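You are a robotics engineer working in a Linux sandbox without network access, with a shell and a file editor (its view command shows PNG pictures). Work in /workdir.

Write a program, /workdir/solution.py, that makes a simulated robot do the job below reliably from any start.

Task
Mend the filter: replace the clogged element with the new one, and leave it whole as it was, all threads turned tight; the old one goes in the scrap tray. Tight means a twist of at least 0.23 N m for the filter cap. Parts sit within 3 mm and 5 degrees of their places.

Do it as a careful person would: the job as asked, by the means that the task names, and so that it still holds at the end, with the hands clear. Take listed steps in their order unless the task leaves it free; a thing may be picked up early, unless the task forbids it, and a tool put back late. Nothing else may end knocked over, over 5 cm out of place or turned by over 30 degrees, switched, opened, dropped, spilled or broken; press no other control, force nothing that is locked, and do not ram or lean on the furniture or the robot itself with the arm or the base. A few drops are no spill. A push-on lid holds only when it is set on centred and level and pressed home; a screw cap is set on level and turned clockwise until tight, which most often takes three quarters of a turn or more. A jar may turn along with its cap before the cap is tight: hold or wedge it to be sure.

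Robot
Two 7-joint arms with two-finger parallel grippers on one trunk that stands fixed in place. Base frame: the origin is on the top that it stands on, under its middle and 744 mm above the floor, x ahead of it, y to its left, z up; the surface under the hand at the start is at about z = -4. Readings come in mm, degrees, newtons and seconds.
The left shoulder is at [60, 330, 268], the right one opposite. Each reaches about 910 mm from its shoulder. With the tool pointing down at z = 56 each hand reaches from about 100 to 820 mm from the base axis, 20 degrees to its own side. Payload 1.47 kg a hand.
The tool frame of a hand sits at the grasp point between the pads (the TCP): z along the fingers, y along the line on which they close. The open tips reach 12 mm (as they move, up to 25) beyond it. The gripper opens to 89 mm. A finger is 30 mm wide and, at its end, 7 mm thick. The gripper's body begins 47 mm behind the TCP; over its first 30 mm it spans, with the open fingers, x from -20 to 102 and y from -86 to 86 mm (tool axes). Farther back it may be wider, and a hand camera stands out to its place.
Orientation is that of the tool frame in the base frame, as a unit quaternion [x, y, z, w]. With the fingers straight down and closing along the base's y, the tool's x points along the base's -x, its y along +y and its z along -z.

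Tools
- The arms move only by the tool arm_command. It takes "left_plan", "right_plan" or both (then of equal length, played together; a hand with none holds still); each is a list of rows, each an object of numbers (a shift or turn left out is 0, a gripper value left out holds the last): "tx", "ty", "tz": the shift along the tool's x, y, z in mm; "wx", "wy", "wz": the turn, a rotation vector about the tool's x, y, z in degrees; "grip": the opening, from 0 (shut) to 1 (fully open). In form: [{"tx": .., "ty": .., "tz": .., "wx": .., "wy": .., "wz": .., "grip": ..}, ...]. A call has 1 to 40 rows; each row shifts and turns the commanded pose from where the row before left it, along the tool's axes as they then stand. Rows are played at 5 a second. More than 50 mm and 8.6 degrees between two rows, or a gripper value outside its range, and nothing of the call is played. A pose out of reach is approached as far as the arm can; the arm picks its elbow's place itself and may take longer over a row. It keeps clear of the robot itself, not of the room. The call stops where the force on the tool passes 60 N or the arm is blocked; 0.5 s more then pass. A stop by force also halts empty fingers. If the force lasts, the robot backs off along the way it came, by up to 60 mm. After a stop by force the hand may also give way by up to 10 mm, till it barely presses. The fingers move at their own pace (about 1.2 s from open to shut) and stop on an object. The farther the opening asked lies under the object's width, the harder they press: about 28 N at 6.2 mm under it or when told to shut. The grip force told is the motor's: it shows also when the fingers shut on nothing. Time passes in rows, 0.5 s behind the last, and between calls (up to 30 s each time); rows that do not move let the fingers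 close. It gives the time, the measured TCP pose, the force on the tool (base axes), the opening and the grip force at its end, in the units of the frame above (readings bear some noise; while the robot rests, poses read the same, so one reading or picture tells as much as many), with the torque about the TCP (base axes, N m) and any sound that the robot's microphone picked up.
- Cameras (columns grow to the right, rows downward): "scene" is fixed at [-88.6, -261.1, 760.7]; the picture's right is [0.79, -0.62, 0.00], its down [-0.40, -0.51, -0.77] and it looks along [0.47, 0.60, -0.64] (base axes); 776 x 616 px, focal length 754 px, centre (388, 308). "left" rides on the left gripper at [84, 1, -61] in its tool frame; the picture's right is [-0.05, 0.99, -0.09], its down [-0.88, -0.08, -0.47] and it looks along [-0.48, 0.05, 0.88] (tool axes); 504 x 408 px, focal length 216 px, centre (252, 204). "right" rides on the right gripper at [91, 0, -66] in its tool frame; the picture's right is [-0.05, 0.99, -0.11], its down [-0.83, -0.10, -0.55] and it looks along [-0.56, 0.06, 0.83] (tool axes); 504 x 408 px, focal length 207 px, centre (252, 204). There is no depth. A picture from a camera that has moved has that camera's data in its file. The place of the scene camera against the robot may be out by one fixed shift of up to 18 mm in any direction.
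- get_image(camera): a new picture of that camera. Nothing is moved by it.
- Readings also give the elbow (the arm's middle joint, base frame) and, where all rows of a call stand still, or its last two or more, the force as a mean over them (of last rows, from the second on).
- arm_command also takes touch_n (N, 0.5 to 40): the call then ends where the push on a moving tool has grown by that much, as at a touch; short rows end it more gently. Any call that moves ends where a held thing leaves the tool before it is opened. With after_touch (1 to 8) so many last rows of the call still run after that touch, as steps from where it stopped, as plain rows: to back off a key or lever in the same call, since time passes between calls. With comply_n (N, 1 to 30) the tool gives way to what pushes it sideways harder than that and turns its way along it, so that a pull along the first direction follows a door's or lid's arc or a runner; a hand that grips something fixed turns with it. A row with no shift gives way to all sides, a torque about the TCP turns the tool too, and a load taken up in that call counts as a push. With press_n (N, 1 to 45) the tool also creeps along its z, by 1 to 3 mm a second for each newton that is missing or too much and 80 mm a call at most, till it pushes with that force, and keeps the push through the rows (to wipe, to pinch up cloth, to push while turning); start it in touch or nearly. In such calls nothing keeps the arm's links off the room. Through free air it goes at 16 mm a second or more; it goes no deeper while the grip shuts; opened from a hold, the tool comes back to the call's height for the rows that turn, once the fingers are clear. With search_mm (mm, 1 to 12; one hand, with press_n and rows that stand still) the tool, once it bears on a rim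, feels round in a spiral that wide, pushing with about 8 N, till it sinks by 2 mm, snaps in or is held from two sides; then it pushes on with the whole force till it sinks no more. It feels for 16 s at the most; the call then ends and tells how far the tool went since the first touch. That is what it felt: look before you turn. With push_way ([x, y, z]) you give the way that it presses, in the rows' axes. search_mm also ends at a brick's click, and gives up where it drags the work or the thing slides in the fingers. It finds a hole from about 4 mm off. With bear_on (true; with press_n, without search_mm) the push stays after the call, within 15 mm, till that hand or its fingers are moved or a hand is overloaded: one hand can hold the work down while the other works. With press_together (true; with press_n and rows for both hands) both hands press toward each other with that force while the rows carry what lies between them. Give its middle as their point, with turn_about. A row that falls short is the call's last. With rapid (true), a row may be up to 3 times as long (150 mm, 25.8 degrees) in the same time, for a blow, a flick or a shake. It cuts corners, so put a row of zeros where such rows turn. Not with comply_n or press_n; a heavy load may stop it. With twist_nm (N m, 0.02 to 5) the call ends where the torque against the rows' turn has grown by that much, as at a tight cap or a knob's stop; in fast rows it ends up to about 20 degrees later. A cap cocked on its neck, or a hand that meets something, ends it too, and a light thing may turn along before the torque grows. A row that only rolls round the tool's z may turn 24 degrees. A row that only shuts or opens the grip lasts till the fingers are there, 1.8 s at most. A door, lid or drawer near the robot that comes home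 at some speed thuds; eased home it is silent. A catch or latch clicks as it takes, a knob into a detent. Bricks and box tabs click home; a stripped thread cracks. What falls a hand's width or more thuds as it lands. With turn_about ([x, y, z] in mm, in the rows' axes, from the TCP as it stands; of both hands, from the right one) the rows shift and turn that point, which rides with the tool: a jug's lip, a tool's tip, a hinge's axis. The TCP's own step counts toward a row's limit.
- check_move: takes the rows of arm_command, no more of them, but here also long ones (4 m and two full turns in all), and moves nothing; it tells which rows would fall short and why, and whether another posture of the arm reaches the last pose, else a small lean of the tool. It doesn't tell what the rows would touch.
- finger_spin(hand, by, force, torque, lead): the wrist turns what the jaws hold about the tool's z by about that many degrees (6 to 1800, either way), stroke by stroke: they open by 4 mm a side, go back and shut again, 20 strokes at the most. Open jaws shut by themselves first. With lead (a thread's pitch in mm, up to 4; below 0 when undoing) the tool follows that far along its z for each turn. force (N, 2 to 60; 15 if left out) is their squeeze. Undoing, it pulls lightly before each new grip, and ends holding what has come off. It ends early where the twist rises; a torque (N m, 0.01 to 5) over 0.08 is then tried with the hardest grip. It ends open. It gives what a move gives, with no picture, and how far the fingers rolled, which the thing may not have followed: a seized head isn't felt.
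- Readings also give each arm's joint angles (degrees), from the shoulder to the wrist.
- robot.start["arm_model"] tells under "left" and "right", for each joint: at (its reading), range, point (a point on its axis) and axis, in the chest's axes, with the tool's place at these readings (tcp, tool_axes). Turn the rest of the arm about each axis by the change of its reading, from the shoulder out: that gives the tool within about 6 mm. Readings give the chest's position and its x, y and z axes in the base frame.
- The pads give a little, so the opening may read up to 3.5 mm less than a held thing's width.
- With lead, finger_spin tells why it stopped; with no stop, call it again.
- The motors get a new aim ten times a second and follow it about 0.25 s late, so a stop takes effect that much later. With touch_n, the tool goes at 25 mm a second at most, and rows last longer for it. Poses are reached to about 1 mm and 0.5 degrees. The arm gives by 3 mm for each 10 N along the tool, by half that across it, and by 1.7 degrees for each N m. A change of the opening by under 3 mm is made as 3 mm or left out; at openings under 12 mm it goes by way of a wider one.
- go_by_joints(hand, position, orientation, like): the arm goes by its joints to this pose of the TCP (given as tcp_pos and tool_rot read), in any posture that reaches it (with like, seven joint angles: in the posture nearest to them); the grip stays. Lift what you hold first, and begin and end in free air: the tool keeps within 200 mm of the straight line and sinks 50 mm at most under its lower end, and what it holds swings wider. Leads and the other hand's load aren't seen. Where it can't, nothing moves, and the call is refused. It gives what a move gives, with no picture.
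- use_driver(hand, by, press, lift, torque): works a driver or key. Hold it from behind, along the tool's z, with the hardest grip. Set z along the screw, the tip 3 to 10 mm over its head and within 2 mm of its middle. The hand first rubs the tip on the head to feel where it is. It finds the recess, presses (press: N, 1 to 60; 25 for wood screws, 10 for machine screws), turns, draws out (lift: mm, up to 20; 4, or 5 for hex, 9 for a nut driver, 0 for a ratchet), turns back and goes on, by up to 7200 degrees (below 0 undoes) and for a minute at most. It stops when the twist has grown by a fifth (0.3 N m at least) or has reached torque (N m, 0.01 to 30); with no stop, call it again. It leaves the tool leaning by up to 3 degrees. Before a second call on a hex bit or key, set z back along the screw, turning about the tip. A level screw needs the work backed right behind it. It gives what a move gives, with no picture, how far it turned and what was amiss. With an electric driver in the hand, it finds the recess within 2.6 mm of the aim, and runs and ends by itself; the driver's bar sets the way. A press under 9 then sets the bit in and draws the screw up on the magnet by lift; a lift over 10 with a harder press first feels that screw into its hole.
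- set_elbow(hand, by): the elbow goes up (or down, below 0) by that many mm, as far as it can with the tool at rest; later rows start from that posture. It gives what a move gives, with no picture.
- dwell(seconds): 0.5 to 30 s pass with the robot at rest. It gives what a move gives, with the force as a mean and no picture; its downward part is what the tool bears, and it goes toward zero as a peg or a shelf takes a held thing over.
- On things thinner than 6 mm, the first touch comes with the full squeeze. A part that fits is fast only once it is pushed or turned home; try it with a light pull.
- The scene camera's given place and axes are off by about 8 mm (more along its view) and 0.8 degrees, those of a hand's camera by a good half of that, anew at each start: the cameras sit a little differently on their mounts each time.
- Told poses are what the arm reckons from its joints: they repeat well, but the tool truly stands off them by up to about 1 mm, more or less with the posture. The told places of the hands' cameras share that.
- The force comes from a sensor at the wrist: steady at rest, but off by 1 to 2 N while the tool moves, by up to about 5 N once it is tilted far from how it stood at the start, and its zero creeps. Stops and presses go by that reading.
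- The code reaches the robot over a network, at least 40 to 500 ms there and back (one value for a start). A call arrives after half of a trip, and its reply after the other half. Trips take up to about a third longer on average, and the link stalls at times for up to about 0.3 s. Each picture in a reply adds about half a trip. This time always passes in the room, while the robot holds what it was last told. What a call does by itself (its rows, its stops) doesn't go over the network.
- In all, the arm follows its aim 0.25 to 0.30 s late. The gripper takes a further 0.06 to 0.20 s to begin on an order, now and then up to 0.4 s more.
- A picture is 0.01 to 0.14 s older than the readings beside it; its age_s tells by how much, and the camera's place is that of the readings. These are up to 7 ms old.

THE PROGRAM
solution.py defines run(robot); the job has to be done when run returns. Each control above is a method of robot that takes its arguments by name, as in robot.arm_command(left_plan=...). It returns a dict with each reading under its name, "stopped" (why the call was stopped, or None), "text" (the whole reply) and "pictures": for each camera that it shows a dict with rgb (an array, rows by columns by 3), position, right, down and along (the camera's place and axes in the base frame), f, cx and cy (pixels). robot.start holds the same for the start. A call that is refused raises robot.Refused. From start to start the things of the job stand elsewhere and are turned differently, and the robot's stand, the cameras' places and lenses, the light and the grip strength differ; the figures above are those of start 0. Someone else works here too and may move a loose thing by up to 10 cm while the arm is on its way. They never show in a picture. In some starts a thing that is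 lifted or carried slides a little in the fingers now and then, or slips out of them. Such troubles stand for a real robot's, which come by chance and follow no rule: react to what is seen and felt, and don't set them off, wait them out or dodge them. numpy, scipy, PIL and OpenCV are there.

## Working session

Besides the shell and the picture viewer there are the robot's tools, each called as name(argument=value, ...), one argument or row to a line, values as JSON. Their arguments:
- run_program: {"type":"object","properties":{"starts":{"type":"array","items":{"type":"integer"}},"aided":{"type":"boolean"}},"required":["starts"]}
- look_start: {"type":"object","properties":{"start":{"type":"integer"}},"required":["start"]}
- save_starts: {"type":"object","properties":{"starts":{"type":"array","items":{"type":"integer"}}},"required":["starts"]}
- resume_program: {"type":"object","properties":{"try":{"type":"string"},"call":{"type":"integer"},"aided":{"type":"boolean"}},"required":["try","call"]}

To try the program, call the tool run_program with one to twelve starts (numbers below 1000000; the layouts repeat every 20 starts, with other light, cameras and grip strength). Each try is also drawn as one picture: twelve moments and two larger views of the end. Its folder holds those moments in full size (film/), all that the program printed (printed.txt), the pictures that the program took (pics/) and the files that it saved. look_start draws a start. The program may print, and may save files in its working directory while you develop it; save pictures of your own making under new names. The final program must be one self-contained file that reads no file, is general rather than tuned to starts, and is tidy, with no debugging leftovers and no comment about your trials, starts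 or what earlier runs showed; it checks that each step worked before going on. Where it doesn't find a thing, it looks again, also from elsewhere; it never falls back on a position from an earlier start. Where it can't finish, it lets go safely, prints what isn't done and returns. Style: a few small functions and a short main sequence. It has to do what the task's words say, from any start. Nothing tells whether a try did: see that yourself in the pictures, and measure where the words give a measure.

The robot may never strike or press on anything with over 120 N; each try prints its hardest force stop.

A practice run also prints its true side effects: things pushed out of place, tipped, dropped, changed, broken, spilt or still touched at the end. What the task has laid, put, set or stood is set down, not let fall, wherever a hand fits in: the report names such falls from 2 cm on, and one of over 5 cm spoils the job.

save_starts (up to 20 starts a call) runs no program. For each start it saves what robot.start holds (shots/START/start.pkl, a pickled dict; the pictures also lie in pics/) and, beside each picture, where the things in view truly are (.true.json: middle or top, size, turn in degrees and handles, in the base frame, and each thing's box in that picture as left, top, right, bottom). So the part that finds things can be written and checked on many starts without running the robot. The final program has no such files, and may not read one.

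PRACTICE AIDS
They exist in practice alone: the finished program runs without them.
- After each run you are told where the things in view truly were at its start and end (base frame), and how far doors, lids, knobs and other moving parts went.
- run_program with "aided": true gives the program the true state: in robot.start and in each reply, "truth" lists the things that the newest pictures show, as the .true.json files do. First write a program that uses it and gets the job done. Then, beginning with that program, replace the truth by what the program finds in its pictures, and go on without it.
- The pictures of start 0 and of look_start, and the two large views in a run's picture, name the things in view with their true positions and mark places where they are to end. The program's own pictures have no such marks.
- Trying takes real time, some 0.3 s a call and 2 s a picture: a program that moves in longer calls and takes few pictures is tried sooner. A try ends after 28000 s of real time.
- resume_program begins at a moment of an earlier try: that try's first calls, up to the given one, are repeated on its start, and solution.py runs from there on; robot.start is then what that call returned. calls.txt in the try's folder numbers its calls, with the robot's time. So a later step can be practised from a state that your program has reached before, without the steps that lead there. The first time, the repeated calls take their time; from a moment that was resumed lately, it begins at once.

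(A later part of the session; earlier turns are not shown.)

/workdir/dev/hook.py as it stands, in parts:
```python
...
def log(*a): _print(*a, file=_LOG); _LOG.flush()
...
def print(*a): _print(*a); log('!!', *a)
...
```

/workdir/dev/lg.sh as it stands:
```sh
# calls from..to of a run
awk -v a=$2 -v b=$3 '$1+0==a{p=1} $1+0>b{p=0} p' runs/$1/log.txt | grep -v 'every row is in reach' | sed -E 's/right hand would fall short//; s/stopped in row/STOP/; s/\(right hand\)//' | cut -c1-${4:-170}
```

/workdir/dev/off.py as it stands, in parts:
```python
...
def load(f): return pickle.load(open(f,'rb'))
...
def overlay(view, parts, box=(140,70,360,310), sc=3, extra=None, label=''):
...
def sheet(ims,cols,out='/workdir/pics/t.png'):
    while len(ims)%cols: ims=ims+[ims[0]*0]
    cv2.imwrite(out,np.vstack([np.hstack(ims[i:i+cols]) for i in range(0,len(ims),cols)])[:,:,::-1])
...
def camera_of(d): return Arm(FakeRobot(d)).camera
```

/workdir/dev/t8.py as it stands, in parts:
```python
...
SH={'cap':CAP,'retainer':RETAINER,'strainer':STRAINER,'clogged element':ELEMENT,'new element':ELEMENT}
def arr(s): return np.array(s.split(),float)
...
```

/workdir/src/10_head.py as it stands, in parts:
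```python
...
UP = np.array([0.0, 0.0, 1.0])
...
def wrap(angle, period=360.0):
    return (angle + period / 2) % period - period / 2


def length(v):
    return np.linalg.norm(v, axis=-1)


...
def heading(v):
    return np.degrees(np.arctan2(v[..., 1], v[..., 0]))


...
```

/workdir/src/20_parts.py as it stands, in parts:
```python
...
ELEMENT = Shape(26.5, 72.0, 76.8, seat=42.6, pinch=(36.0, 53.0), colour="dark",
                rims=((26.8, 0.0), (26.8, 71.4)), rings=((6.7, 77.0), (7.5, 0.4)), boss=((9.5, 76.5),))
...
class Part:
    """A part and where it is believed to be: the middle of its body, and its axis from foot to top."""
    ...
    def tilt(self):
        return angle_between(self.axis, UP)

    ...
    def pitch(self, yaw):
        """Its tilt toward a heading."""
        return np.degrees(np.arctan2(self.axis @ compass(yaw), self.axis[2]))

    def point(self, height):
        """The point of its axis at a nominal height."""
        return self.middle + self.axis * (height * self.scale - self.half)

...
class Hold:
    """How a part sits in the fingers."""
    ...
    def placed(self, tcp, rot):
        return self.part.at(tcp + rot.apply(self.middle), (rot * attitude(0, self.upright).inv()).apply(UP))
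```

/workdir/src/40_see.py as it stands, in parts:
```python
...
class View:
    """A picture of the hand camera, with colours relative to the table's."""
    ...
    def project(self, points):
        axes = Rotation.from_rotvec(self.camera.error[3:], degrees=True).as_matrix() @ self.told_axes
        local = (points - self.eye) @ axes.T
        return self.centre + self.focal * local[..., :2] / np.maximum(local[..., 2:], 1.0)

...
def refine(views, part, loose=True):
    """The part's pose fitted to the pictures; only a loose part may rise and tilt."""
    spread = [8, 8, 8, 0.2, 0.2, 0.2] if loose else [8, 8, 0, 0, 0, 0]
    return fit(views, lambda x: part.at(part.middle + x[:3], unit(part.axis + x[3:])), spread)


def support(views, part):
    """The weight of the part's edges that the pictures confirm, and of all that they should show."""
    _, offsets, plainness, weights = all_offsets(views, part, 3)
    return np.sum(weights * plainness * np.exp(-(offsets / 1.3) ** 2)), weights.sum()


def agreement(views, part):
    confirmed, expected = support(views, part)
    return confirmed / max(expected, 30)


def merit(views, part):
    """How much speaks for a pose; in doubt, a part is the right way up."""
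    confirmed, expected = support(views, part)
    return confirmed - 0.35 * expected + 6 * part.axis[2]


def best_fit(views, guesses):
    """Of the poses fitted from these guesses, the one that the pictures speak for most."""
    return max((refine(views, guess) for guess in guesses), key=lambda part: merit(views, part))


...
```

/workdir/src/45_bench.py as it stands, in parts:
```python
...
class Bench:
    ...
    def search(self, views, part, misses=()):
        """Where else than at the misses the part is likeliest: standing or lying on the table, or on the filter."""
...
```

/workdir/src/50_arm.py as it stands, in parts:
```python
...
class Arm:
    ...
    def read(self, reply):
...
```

```bash
cd /workdir && cat > dev/t36.py <<'EOF'
import sys; __name__='x'
exec(open('/workdir/dev/t8.py').read())
def holds(d):
    cam=camera_of(d); View(load(sorted(glob.glob(d+'/*.pkl'))[0]),cam,89)
    L=open(d+'/log.txt').read().split('\n'); l=[x for x in L if x.startswith('## stock cap')][0]
    cam.error=arr(re.search(r'cam \[(.*?)\]',l)[1]); s=float(re.search(r' s (\S+)',l)[1])
    sts=sorted(int(f.split('st')[-1][:-3]) for f in glob.glob(d+'/st[0-9]*.pk'))
    for i,l in enumerate(L):
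        if 'check_hold PIC' in l:
            n=int(l.split()[0]); f=glob.glob(d+'/%03d_*.pkl'%n)
            if not f: continue
            p=load(f[0]); v=View(p,cam,p['width']); _,h,_=load(d+'/st%03d.pk'%max(k for k in sts if k<n))
            o=[o for k,o in p['truth'].items() if h[0] in k][0]
            yield n,l.split()[1],v,Hold(Part(h[0],SH[h[0]],None,UP,s),h[1],h[2]),o
if len(sys.argv)>1 and sys.argv[0].endswith('t36.py'):
    ims=[]
    for n,w,v,hold,o in holds('/workdir/runs/'+sys.argv[1]):
        if hold.part.name!='clogged element' or len(ims)>=4: continue
        bel=hold.placed(v.tcp,v.rot)
        seen=best_fit([v],[Hold(hold.part,hold.middle+[x,0,z],hold.upright+t).placed(v.tcp,v.rot) for x,z,t in product((0,-5,5),range(-5,30,5),(0,-15,15))])
        near=refine([v],bel)
        print(n,w,hold.middle,hold.upright,[(q.middle-bel.middle,q.tilt.round(1),agreement([v],q).round(2),merit([v],q).round(1)) for q in (bel,near,seen)])
        ims+=[overlay(v,[q],(140,170,380,408),2) for q in (bel,seen)]
    sheet(ims,4)
EOF
python dev/t36.py 037_start358
```

```text
335 scrap.check_hold [ 3.64 -0.   28.41] -14.802516891143625 [(array([0., 0., 0.]), np.float64(0.1), np.float64(0.55), np.float64(25.2)), (array([0.27, 0.75, 1.32]), np.float64(0.2), np.float64(0.9), np.float64(56.8)), (array([-2.41, -5.78, -0.16]), np.float64(16.9), np.float64(0.75), np.float64(58.5))]
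341 scrap.set_aside.check_hold [-2.45  0.   30.22] -31.784440983456335 [(array([0., 0., 0.]), np.float64(0.3), np.float64(0.52), np.float64(28.3)), (array([ 0.82,  2.28, -1.  ]), np.float64(2.6), np.float64(0.55), np.float64(31.2)), (array([ 1.55,  5.53, -1.03]), np.float64(15.9), np.float64(0.81), np.float64(49.4))]
```

View /workdir/pics/t.png

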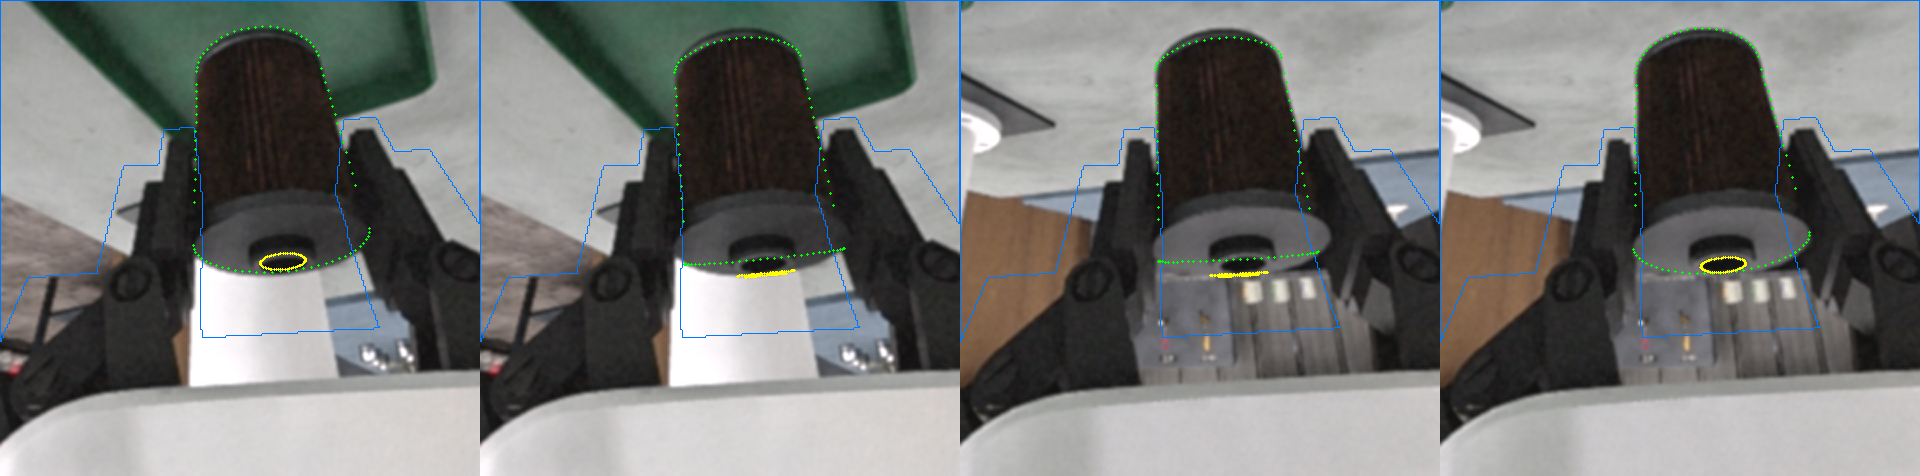

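```bash
cd /workdir && cat > dev/t37.py <<'EOF'
import sys; B=sys.argv; sys.argv=['x']
exec(open('/workdir/dev/t36.py').read())
out=[]
for d in sorted(glob.glob('/workdir/runs/'+B[1])):
    for n,w,v,hold,o in holds(d):
        bel=hold.placed(v.tcp,v.rot); sh=hold.part.shape
        fits=[bel]+[refine([v],Hold(hold.part,hold.middle+[x,0,z],hold.upright+t).placed(v.tcp,v.rot)) for x,z,t in product((0,-5,5),range(-5,30 if sh is ELEMENT else 10,5),(0,-15,15))]
        yaw=heading(v.rot.apply([0,1,0]))+90
        rows=[(length(q.middle-bel.middle),abs(wrap(q.pitch(yaw)-bel.pitch(yaw))),length(v.project(q.middle)-v.project(bel.middle)),*support([v],q),q.axis[2],length(q.point(sh.height/2)-o['centre']),abs(q.tilt-o['tilt'])) for q in fits]
        out.append((d[-12:],n,w,hold.part.name,hold.upright,np.array(rows)))
    pickle.dump(out,open('/workdir/dev/holds_%s.pkl'%B[2],'wb'))
EOF
(OMP_NUM_THREADS=1 python dev/t37.py '03[45]*' a > /tmp/a.log 2>&1 & OMP_NUM_THREADS=1 python dev/t37.py '03[67]*' b > /tmp/b.log 2>&1; wait); cat /tmp/a.log /tmp/b.log | tail
```

```text
(no output)
```

```bash
cd /workdir && cat > dev/t38.py <<'EOF'
import pickle,numpy as np
np.set_printoptions(precision=2,suppress=True,linewidth=200)
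D=pickle.load(open('/workdir/dev/holds_a.pkl','rb'))+pickle.load(open('/workdir/dev/holds_b.pkl','rb')); print(len(D))
for d,n,w,name,up,R in D:
    strict=w=='install.check_hold'
    A=R[:,3]/np.maximum(R[:,4],30); M=R[:,3]-.35*R[:,4]+6*R[:,5]
    def moved(r): return (r[0]>4 or r[1]>5 or r[2]>3) if strict else (r[0]>10 or r[1]>12)
    k=1+M[1:].argmax(); old=moved(R[k]) and A[k]>max(.45,A[0]+.15)
    j=1+(A-R[:,0]/100-R[:,1]/200)[1:].argmax(); new=moved(R[j]) and A[j]>max(.45,A[0]+.15)
    real=(R[0,6]>3 or R[0,7]>4) if strict else (R[0,6]>7 or R[0,7]>9)
    if old or new or real: print(d[:4]+d[-3:],n,w[:9],name[:8],'up %d'%up,'true',R[0,6:],'A0 %.2f'%A[0],'| old',int(old),R[k,:3],'%.2f'%A[k],'err',R[k,6:],'| new',int(new),*((R[j,:3],'%.2f'%A[j],'err',R[j,6:]) if abs(R[j,6]-R[k,6])>.5 else ()))
EOF
python dev/t38.py
```

```text
416
034_146 425 install.c retainer up 65 true [3.   0.21] A0 0.22 | old 1 [ 4.27 11.37  4.12] 0.94 err [ 1.31 12.72] | new 1
034_146 430 install.s retainer up 75 true [ 1.29 10.92] A0 0.78 | old 1 [ 1.04 12.55  1.62] 0.95 err [0.81 1.62] | new 0
035_307 379 install.c cap up 0 true [3.45 0.24] A0 0.63 | old 0 [3.15 0.42 2.22] 0.83 err [1.29 0.46] | new 0
035_314 308 install.c new elem up 30 true [1.32 0.17] A0 0.46 | old 1 [5.55 2.77 4.51] 0.88 err [4.29 2.64] | new 0 [2.16 0.15 1.62] 0.83 err [0.94 0.39]
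035_314 364 install.c new elem up 30 true [0.88 0.52] A0 0.64 | old 1 [5.41 2.72 4.11] 0.86 err [4.7  2.46] | new 1
036_321 284 install.c new elem up 0 true [26.77 51.24] A0 0.12 | old 1 [29.18 29.33 30.72] 0.54 err [25.61 22.04] | new 0 [6.58 0.84 9.11] 0.25 err [22.18 49.68]
036_321 291 install.s new elem up -28 true [25.68 22.72] A0 0.52 | old 0 [15.3  15.5   7.02] 0.56 err [39.26  7.24] | new 0 [2.21 1.47 2.81] 0.54 err [26.74 19.68]
036_321 496 install.c cap up 0 true [3.15 0.45] A0 0.66 | old 0 [1.68 0.07 1.64] 0.85 err [1.55 0.42] | new 0
036_325 239 install.c new elem up -15 true [0.83 0.2 ] A0 0.52 | old 1 [ 7.18 14.29  5.19] 0.69 err [ 7.44 14.51] | new 0 [1.42 0.59 0.76] 0.81 err [1.47 0.47]
036_325 245 install.s new elem up -29 true [ 7.89 14.79] A0 0.53 | old 0 [3.97 6.97 6.2 ] 0.64 err [7.57 7.85] | new 0
036_325 362 install.c retainer up 0 true [3.27 0.48] A0 0.10 | old 1 [2.7  3.13 4.44] 0.93 err [1.28 3.04] | new 1 [3.44 1.32 4.69] 0.93 err [0.2 1.3]
037_340 97 take_off. cap up 0 true [8.58 0.23] A0 0.43 | old 0 [7.57 0.9  5.41] 0.90 err [1.16 1.07] | new 0
037_340 105 take_off. cap up 0 true [9.15 0.38] A0 0.47 | old 0 [7.72 0.41 5.53] 0.91 err [1.44 0.27] | new 0
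037_353 396 install.s retainer up -136 true [1.84 1.75] A0 0.66 | old 1 [ 1.78 21.03  2.45] 0.91 err [ 0.65 19.14] | new 1
037_358 199 take_off. retainer up 66 true [  0.96 177.6 ] A0 0.43 | old 0 [1.19 0.67 1.51] 0.99 err [  1.08 175.98] | new 0
037_358 335 scrap.che clogged  up -14 true [0.64 0.11] A0 0.55 | old 1 [ 6.26 16.72  4.82] 0.75 err [ 6.84 16.94] | new 0 [1.54 0.29 1.03] 0.90 err [1.16 0.2 ]
037_358 341 scrap.set clogged  up -31 true [ 7.27 16.69] A0 0.52 | old 1 [ 5.84 15.89  3.8 ] 0.81 err [0.91 1.12] | new 1
037_358 373 scrap.che clogged  up -15 true [1.27 0.46] A0 0.47 | old 1 [ 6.84 16.69  5.06] 0.75 err [ 7.89 17.27] | new 0 [1.41 0.33 1.26] 0.90 err [0.84 0.07]
037_358 379 scrap.set clogged  up -31 true [ 6.81 15.76] A0 0.53 | old 1 [ 5.75 14.68  3.77] 0.80 err [0.74 1.13] | new 1
037_358 411 scrap.che clogged  up -15 true [0.88 0.29] A0 0.54 | old 1 [ 6.35 16.79  5.26] 0.75 err [ 6.97 17.24] | new 0 [1.61 0.25 1.39] 0.91 err [0.92 0.17]
037_358 417 scrap.set clogged  up -31 true [ 6.59 15.63] A0 0.56 | old 1 [ 5.17 14.86  3.87] 0.81 err [1.04 1.25] | new 1
037_358 484 scrap.che clogged  up -14 true [1.19 0.3 ] A0 0.50 | old 1 [ 6.28 16.1   5.27] 0.75 err [ 6.95 16.29] | new 0 [1.67 0.3  1.53] 0.90 err [0.73 0.3 ]
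037_358 490 scrap.set clogged  up -31 true [ 6.34 15.82] A0 0.63 | old 1 [ 6.56 16.43  3.41] 0.82 err [1.05 0.48] | new 1
```

```bash
cd /workdir && bash dev/lg.sh 036_start321 276 297 150 | sed -E 's/j \[.*\]//'; cat > dev/t39.py <<'EOF'
import sys; B=sys.argv; sys.argv=['x']
exec(open('/workdir/dev/t36.py').read())
ims=[]
for n,w,v,hold,o in holds('/workdir/runs/036_start321'):
    if n not in (284,291): continue
    bel=hold.placed(v.tcp,v.rot); pad=UP*12
    fits=[refine([v],Hold(hold.part,pad+Rotation.from_euler('y',-t,degrees=True).apply(hold.middle-pad)+[x,0,z],hold.upright+t).placed(v.tcp,v.rot)) for x,z,t in product((0,-6,6),(0,5,12,22),range(-60,61,15))]
    fits.sort(key=lambda q:-agreement([v],q)); print(o)
    for q in fits[:4]: print(n,q.middle,q.tilt,agreement([v],q))
    ims+=[overlay(v,[q],(140,170,380,408),2) for q in (bel,fits[0])]
sheet(ims,4)
import pickle
D=pickle.load(open('/workdir/dev/holds_a.pkl','rb'))+pickle.load(open('/workdir/dev/holds_b.pkl','rb'))
r=sorted((round((R[1:,3]/np.maximum(R[1:,4],30))[R[1:,0]<5].max(initial=0),2),d[-3:],n,name[:5],int(up),w[:9]) for d,n,w,name,up,R in D)
print([' '.join(map(str,x)) for x in r[:14]])
EOF
python dev/t39.py
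```

```text
276 pick.close_on.grip t 442.3 [217.5, 240.0, 132.0] F [0.3, -0.4, 0.1] Tz 0.02 w 62.7 0.0   
277 install.pick.close_on t 445.3 [217.9, 239.4, 82.8] F [0.5, -0.2, 0.5] Tz 0.01 w 62.7 0.1   
278 install.pick.close_on t 447.5 [216.8, 240.0, 63.7] F [0.3, -0.4, 0.3] Tz 0.01 w 62.7 0.0   
279 close_on.grips.grip t 449.3 [216.9, 240.1, 63.9] F [0.2, -0.1, 0.6] Tz 0.01 w 52.4 27.9   
281 install.carry_to.approach t 453.2 [216.3, 240.4, 182.5] F [0.2, -0.1, -0.6] Tz 0.0 w 52.4 26.7   
282 install.carry_to.approach t 456.0 [246.3, 56.4, 151.1] F [1.5, 1.8, 1.9] Tz 0.01 w 51.2 24.7   
283 check_hold.holds.grip t 456.8 [246.2, 56.6, 151.1] F [1.6, 1.2, 2.3] Tz 0.0 w 51.2 24.7   
284 install.check_hold PIC
## agree install.check_hold new element foot [256.99  77.05  63.11] tilt 29.4 s 0.966 A 0.52 | true ([257.0, 78.0], [62.0, 160.0], 52)
## agree install.check_hold new element foot [247.37  56.98  86.74] tilt 0.8 s 0.966 A 0.11 | true ([257.0, 78.0], [62.0, 160.0], 52)
!! Trying again: the new element slid in the fingers
285 regain.holds.grip t 458.7 [246.1, 56.5, 151.0] F [1.4, 1.2, 2.3] Tz 0.0 w 51.2 24.1   
286 set_aside.approach.reaches CHECK : row 9, 10 (row 9: the arm would meet the other arm; short by 26.0 mm and 14.0 degrees; another posture of the a
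288 install.set_aside.approach t 460.7 [246.7, 56.5, 186.6] F [0.2, -0.3, -0.6] Tz 0.01 w 51.2 24.6   
289 install.set_aside.approach t 465.7 [297.2, 300.8, 133.4] F [0.3, -0.1, -0.4] Tz 0.03 w 51.2 24.5   
290 check_hold.holds.grip t 466.5 [297.4, 300.9, 133.9] F [0.4, -0.2, -0.3] Tz 0.04 w 51.2 24.6   
291 install.set_aside.check_hold PIC
## agree install.set_aside.check_hold new element foot [318.18 311.67  36.  ] tilt 16.6 s 0.966 A 0.57 | true ([295.0, 300.0], [40.0, 135.0], 23)
## agree install.set_aside.check_hold new element foot [318.14 310.16  46.04] tilt 0.3 s 0.966 A 0.48 | true ([295.0, 300.0], [40.0, 135.0], 23)
292 set_aside.set_down.lower t 469.7 [299.0, 300.9, 107.6] F [0.2, 0.0, -0.4] Tz 0.02 w 51.2 23.6   
293 set_aside.set_down.lower t 475.0 [299.1, 301.6, 90.3] F [0.4, -0.5, 0.8] Tz 0.06 w 51.2 24.4  STOP 24 : the force o
## lower 2.71 [0.31 0.55 2.71]
294 set_down.release.grip t 476.2 [299.9, 301.1, 90.0] F [0.4, -0.3, 0.3] Tz 0.03 w 65.6 0.1   
295 set_aside.set_down.release t 478.0 [290.5, 297.2, 128.1] F [0.2, -0.2, 0.0] Tz 0.03 w 65.6 0.1   
297 locate.inspect.approach t 479.1 [290.5, 297.2, 144.8] F [0.3, 0.1, 0.1] Tz 0.01 w 65.6 0.1   
{'name': 'new element', 'centre': [257.0, 78.0, 111.0], 'size': [53.0, 53.0, 75.0], 'yaw': -35.0, 'tilt': 52, 'foot_top_z': [62.0, 160.0]}
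284 [255.09  75.15 105.61] 51.8932269435017 0.6713052118594647
284 [256.18  75.   106.05] 31.917433799175953 0.6427146923651418
284 [256.29  76.25 112.03] 54.312447902811726 0.5946855579125975
284 [255.86  75.1  109.38] 48.566901965111526 0.5023529988811891
{'name': 'new element', 'centre': [295.0, 300.0, 87.0], 'size': [53.0, 53.0, 75.0], 'yaw': 99.0, 'tilt': 23, 'foot_top_z': [40.0, 135.0]}
291 [294.76 299.62  85.5 ] 23.496683891323336 0.7558813168549955
291 [300.37 300.99  82.74] 32.753709768635744 0.6918454958684171
291 [299.22 301.09  79.58] 25.038001334731213 0.6630660163791467
291 [299.12 301.14  79.62] 25.45206616380498 0.660552368386847
['0.24 321 284 new e 0 install.c', '0.55 321 291 new e -28 install.s', '0.63 358 379 clogg -31 scrap.set', '0.64 358 341 clogg -31 scrap.set', '0.65 149 457 cap 0 install.c', '0.65 325 245 new e -29 install.s', '0.65 358 417 clogg -31 scrap.set', '0.68 358 490 clogg -31 scrap.set', '0.69 349 255 strai 154 take_off.', '0.69 355 244 new e 14 install.c', '0.7 331 346 cap 0 install.c', '0.72 340 97 cap 0 take_off.', '0.72 343 502 cap -24 install.c', '0.73 148 571 retai -116 install.s']
```

View /workdir/pics/t.png

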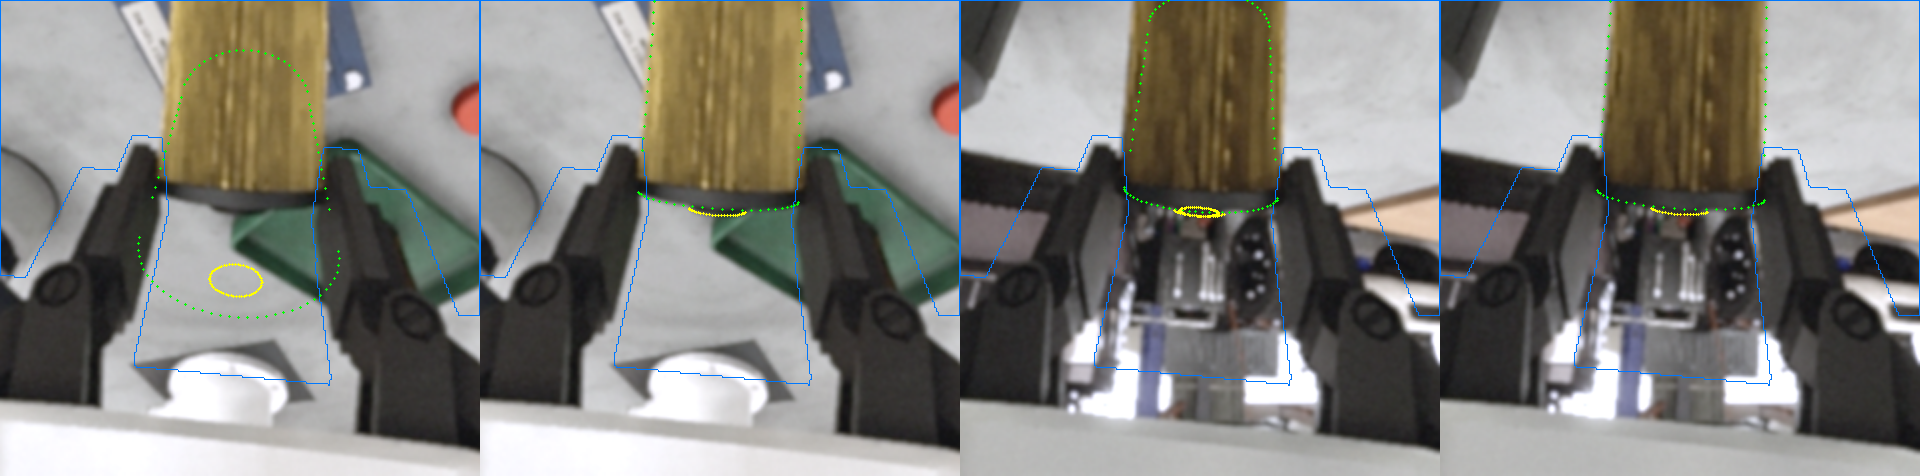

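```bash
cd /workdir && wc -l src/*.py && cat src/80_handle.py
```

```text
  115 src/10_head.py
  124 src/20_parts.py
  255 src/40_see.py
  186 src/45_bench.py
   92 src/50_arm.py
   96 src/60_move.py
  112 src/70_find.py
  200 src/80_handle.py
  163 src/90_run.py
 1343 total
# ---------------------------------------------------------------- handling the parts

def grasp(part, yaw, lean=0.0, bank=0.0, shift=0.0):
    """The hand pose that takes an element by the end next to the hand, and a disc or a head with the finger tips."""
    height, reach, upright = part.pinch[0], tip_reach(part.width), wrap(lean + part.pitch(yaw))
    if part.shape is ELEMENT:
        height += np.clip(np.clip(30 * np.cos(np.radians(upright)), -20, 20) + shift, -28, 28)
    if part.shape is ELEMENT or 10 < height < part.shape.body:
        return aim(part.point(height), yaw, lean, bank, [0, 0, reach - 12])
    flat = upright if part.tilt < 135 else wrap(upright, 180)
    return aim(part.point(height), yaw, lean, bank, [-12 * np.clip(flat / 15, -1, 1), 0, reach - 3.5])


def grasps(arm, part, leans=LEANS):
    """All hand poses whose fingers close across the part's axis."""
    azimuth, lying = arm.azimuth(part.middle), abs(part.tilt - 90) < 25
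    yaws = [*YAWS] if length(part.axis[:2]) < 0.1 else wrap(heading(part.axis) - azimuth + np.array([0, 180]))
    banks = (0, -18, 18) if lying else (0,)
    shifts = (0, -28, 28) if lying and part.shape is ELEMENT else (0,)
    return [grasp(part, azimuth + yaw, *way) for yaw in yaws if abs(yaw) < 160 for way in product(leans, banks, shifts)]


def handy_places(arm, bench, near, margin):
    """Free places on the table, the nearest and easiest to reach first."""
    places = bench.free_places(margin)
    if not len(places):
        raise Mishap("there is no free place on the table")
    costs = strain(arm, aim(places + 40 * UP, arm.azimuth(places))) + apart(places, near) / 150
    return places[np.argsort(costs)]


def close_on(arm, bench, part, pose):
    """Come down round the part and shut the fingers on it."""
    arm.grip(part.gape)
    above = aim(pose[:3] + 6 * UP, *pose[3:], offset=12 * UP)
    arm.go(above, step=5, touch_n=5) or arm.go(pose, step=3, touch_n=5)
    if length(arm.pos - pose[:3]) > 2.5:
        bench.snags.append(pose)
        arm.rise(20)
        raise Mishap(f"the hand met something on its way to the {part.name}")
    if not arm.grips(part):
        raise Mishap(f"the {part.name} isn't between the fingers")


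def clumsiness(part, pose):
    """A cost for a grasp that leaves the part lying, lets it swing, or has the fingers meet the table or the cap."""
    hold = Hold.of(part, pose)
    fingers = np.vstack(gripper_boxes(part.width)[:2]) - hold.middle
    ends = (attitude(*pose[3:]), part.drop), (attitude(0, hold.upright - hold.tilt_left), part.rest(hold.tilt_left))
    too_deep = sum(max(-rot.apply(fingers)[:, 2].min() - height, 0) for rot, height in ends)
    swing = (part.shape is ELEMENT) * (hold.middle[0] / 18) ** 2
    wrong_end = part.shape is CAP and (abs(hold.upright) > 95) != (part.tilt > 110)
    wrong_end |= part.shape is ELEMENT and hold.middle[2] < 5
    return abs(hold.tilt_left) / 10 + too_deep + swing + 100 * wrong_end


def pick(arm, bench, part, target):
    """Take a part so that it can be stood upright, and so that the arm reaches the target with it."""
    poses = grasps(arm, part)
    costs = effort(arm, bench, poses, part.gape, part) + [clumsiness(part, pose) for pose in poses]
    if target and part.tilt < 1:
        there = {lean: effort(arm, bench, grasps(arm, target, [lean]), part.width + 14, target).min() for lean in LEANS}
        costs += [there[pose[4]] for pose in poses]
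    close_on(arm, bench, part, approach(arm, bench, poses, costs))
    arm.take(part)


def check_hold(arm, strict=False):
    """See that the part hasn't slid far in the fingers, or if strict, at all; returns the picture without the part."""
    hold = arm.hold
    if not arm.holds():
        raise Mishap(f"the {hold.part.name} slipped out")
    view = arm.look()
    believed = hold.placed(view.tcp, view.rot)
    slides = product((0, -5, 5), range(-5, 30 if hold.part.shape is ELEMENT else 10, 5), (0, -15, 15))
    seen = best_fit([view], [Hold(hold.part, hold.middle + [x, 0, z], hold.upright + turn).placed(view.tcp, view.rot)
                             for x, z, turn in slides])
    upright = wrap(arm.lean + seen.pitch(arm.yaw))
    shift, turn = length(seen.middle - believed.middle), abs(wrap(upright - hold.upright))
    pixels = length(view.project(seen.middle) - view.project(believed.middle))
    moved = (shift > 4 or turn > 5 or pixels > 3) if strict else (shift > 10 or turn > 12)
    if moved and agreement([view], seen) > max(0.45, agreement([view], believed) + 0.15):
        arm.hold = Hold(hold.part, view.rot.inv().apply(seen.middle - view.tcp) * [1, 0, 1], upright, hold.doubts)
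        hold.part.slides += 1
        raise Mishap(f"the {hold.part.name} slid in the fingers")
    return view.cover([believed.surface(2)])


def lower(arm, pose):
    """Lower the held part toward a pose till it rests; returns how far above the pose that was."""
    if not arm.go(raised(pose, 20), step=5, touch_n=6):
        if apart(arm.pose, pose) > 0.7:
            arm.go(raised(pose, 20))
        if not arm.go(raised(pose, -50), step=1, touch_n=7):
            raise Mishap(f"the {arm.hold.part.name} found no rest")
    return arm.pos[2] - pose[2]


def release(arm):
    part = arm.hold.part
    part.move_to(arm.hold.placed(arm.pos, arm.rot))
    arm.hold = None
    arm.grip(arm.opening + 14)
    arm.go(aim(arm.pos + 20 * UP, *arm.pose[3:], offset=20 * UP), step=8)


def set_down(arm, bench, pose):
    if lower(arm, pose) > 8 + 17 * arm.hold.doubts:
        bench.snags.append(pose)
        raise Mishap(f"something is in the way of the {arm.hold.part.name}")
    release(arm)


def set_aside(arm, bench):
    """Set the held part on a free place, as upright as it can be; if it lies over, with room to turn it further."""
    def poses(lean):
        return np.array([aim(place + UP * part.rest(tilt), arm.azimuth(place) + yaw, lean, offset=hold.middle)
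                         for place in places for yaw in YAWS])

    hold = arm.hold
    part, tilt = hold.part, hold.tilt_left
    places = handy_places(arm, bench, arm.pos, part.radius + 40)
    places = places[:900:9] if tilt or abs(hold.upright) > 25 else places[:150:3]
    now, later = poses(hold.upright - tilt), [poses(min(LEANS)), poses(max(LEANS))] if tilt else []
    costs = sum(effort(arm, bench, some, part.gape) for some in (now, *later)) + apart(now, arm.pose) / 200
    pose = approach(arm, bench, now, costs)
    check_hold(arm)
    set_down(arm, bench, pose)


def carry_to(arm, bench, target):
    """Bring the held part upright over its target; returns the hand's pose there."""
    hold = arm.hold
    poses = [aim(target.middle, arm.azimuth(target.middle) + yaw, hold.upright, offset=hold.middle) for yaw in YAWS]
    return approach(arm, bench, poses, effort(arm, bench, poses, hold.part.width + 14, target))


def push_home(arm, pose):
    """Lower the held part onto its seat. If it catches, push a little harder, then feel round for the hole."""
    gap, slack = lower(arm, pose), arm.hold.part.shape.slack
    for search in (False, True):
        if gap > slack - 1:
            if search:
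                arm.play([{}] * 3, press_n=8, search_mm=4, push_way=arm.rot.inv().apply(-UP).tolist())
            arm.rise(-gap - 8, step=1, touch_n=12)
            gap = arm.pos[2] - pose[2]
    return abs(gap) < slack


def take_head(arm, bench, yaw):
    """Grip the head of the cap on the filter, with the wrist wound to one side."""
    pose = grasp(bench.cap, arm.azimuth(bench.cap.middle) + yaw)
    pose[:2] = bench.housing.middle[:2]
    if length(arm.pos - pose[:3]) > 5:
        return close_on(arm, bench, bench.cap, approach(arm, bench, [pose], [0]))
    arm.grip(bench.cap.gape)
    arm.roll(arm.yaw - pose[3])
    arm.go(pose)
    if not arm.grips(bench.cap):
        raise Mishap("the cap isn't between the fingers")


def turn_cap(arm, bench, by, step, twist):
    """Turn the gripped cap along its thread; true if the twist grew by this much."""
    start = arm.yaw
    stopped = arm.roll(by, step, PITCH, twist_nm=twist)
    bench.cap.middle = bench.cap.middle + UP * PITCH * (arm.yaw - start) / 360
    return stopped


def unscrew(arm, bench):
    """Turn the cap stroke by stroke till it follows a light pull; ends holding it.

    If it catches at the thread's start, a quarter turn forward frees it.
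    """
    for _ in range(10):
        take_head(arm, bench, -120)
        if not turn_cap(arm, bench, -240, 20, 0.6):
            start = arm.pos
            if not arm.rise(10, step=2, touch_n=8):
                bench.cap.middle = bench.cap.middle + arm.pos - start
                return arm.take(bench.cap)
        elif bench.cap.middle[2] > bench.seated(bench.cap).middle[2] - THREAD / 2:
            take_head(arm, bench, -30)
            turn_cap(arm, bench, 90, 10, 0.2)
    raise Mishap("the cap doesn't come off")


def tighten(arm, bench):
    """Turn the cap down till it begins to bind, then slowly on; true if it reaches the closing twist."""
    for _ in range(8):
        take_head(arm, bench, 120)
        if turn_cap(arm, bench, 240, 12, 0.12):
            take_head(arm, bench, 120)
            for _ in range(25):
                if turn_cap(arm, bench, 8, 0.5, max(TIGHT - max(arm.twist, 0), 0.05)):
                    return True
    return False
```

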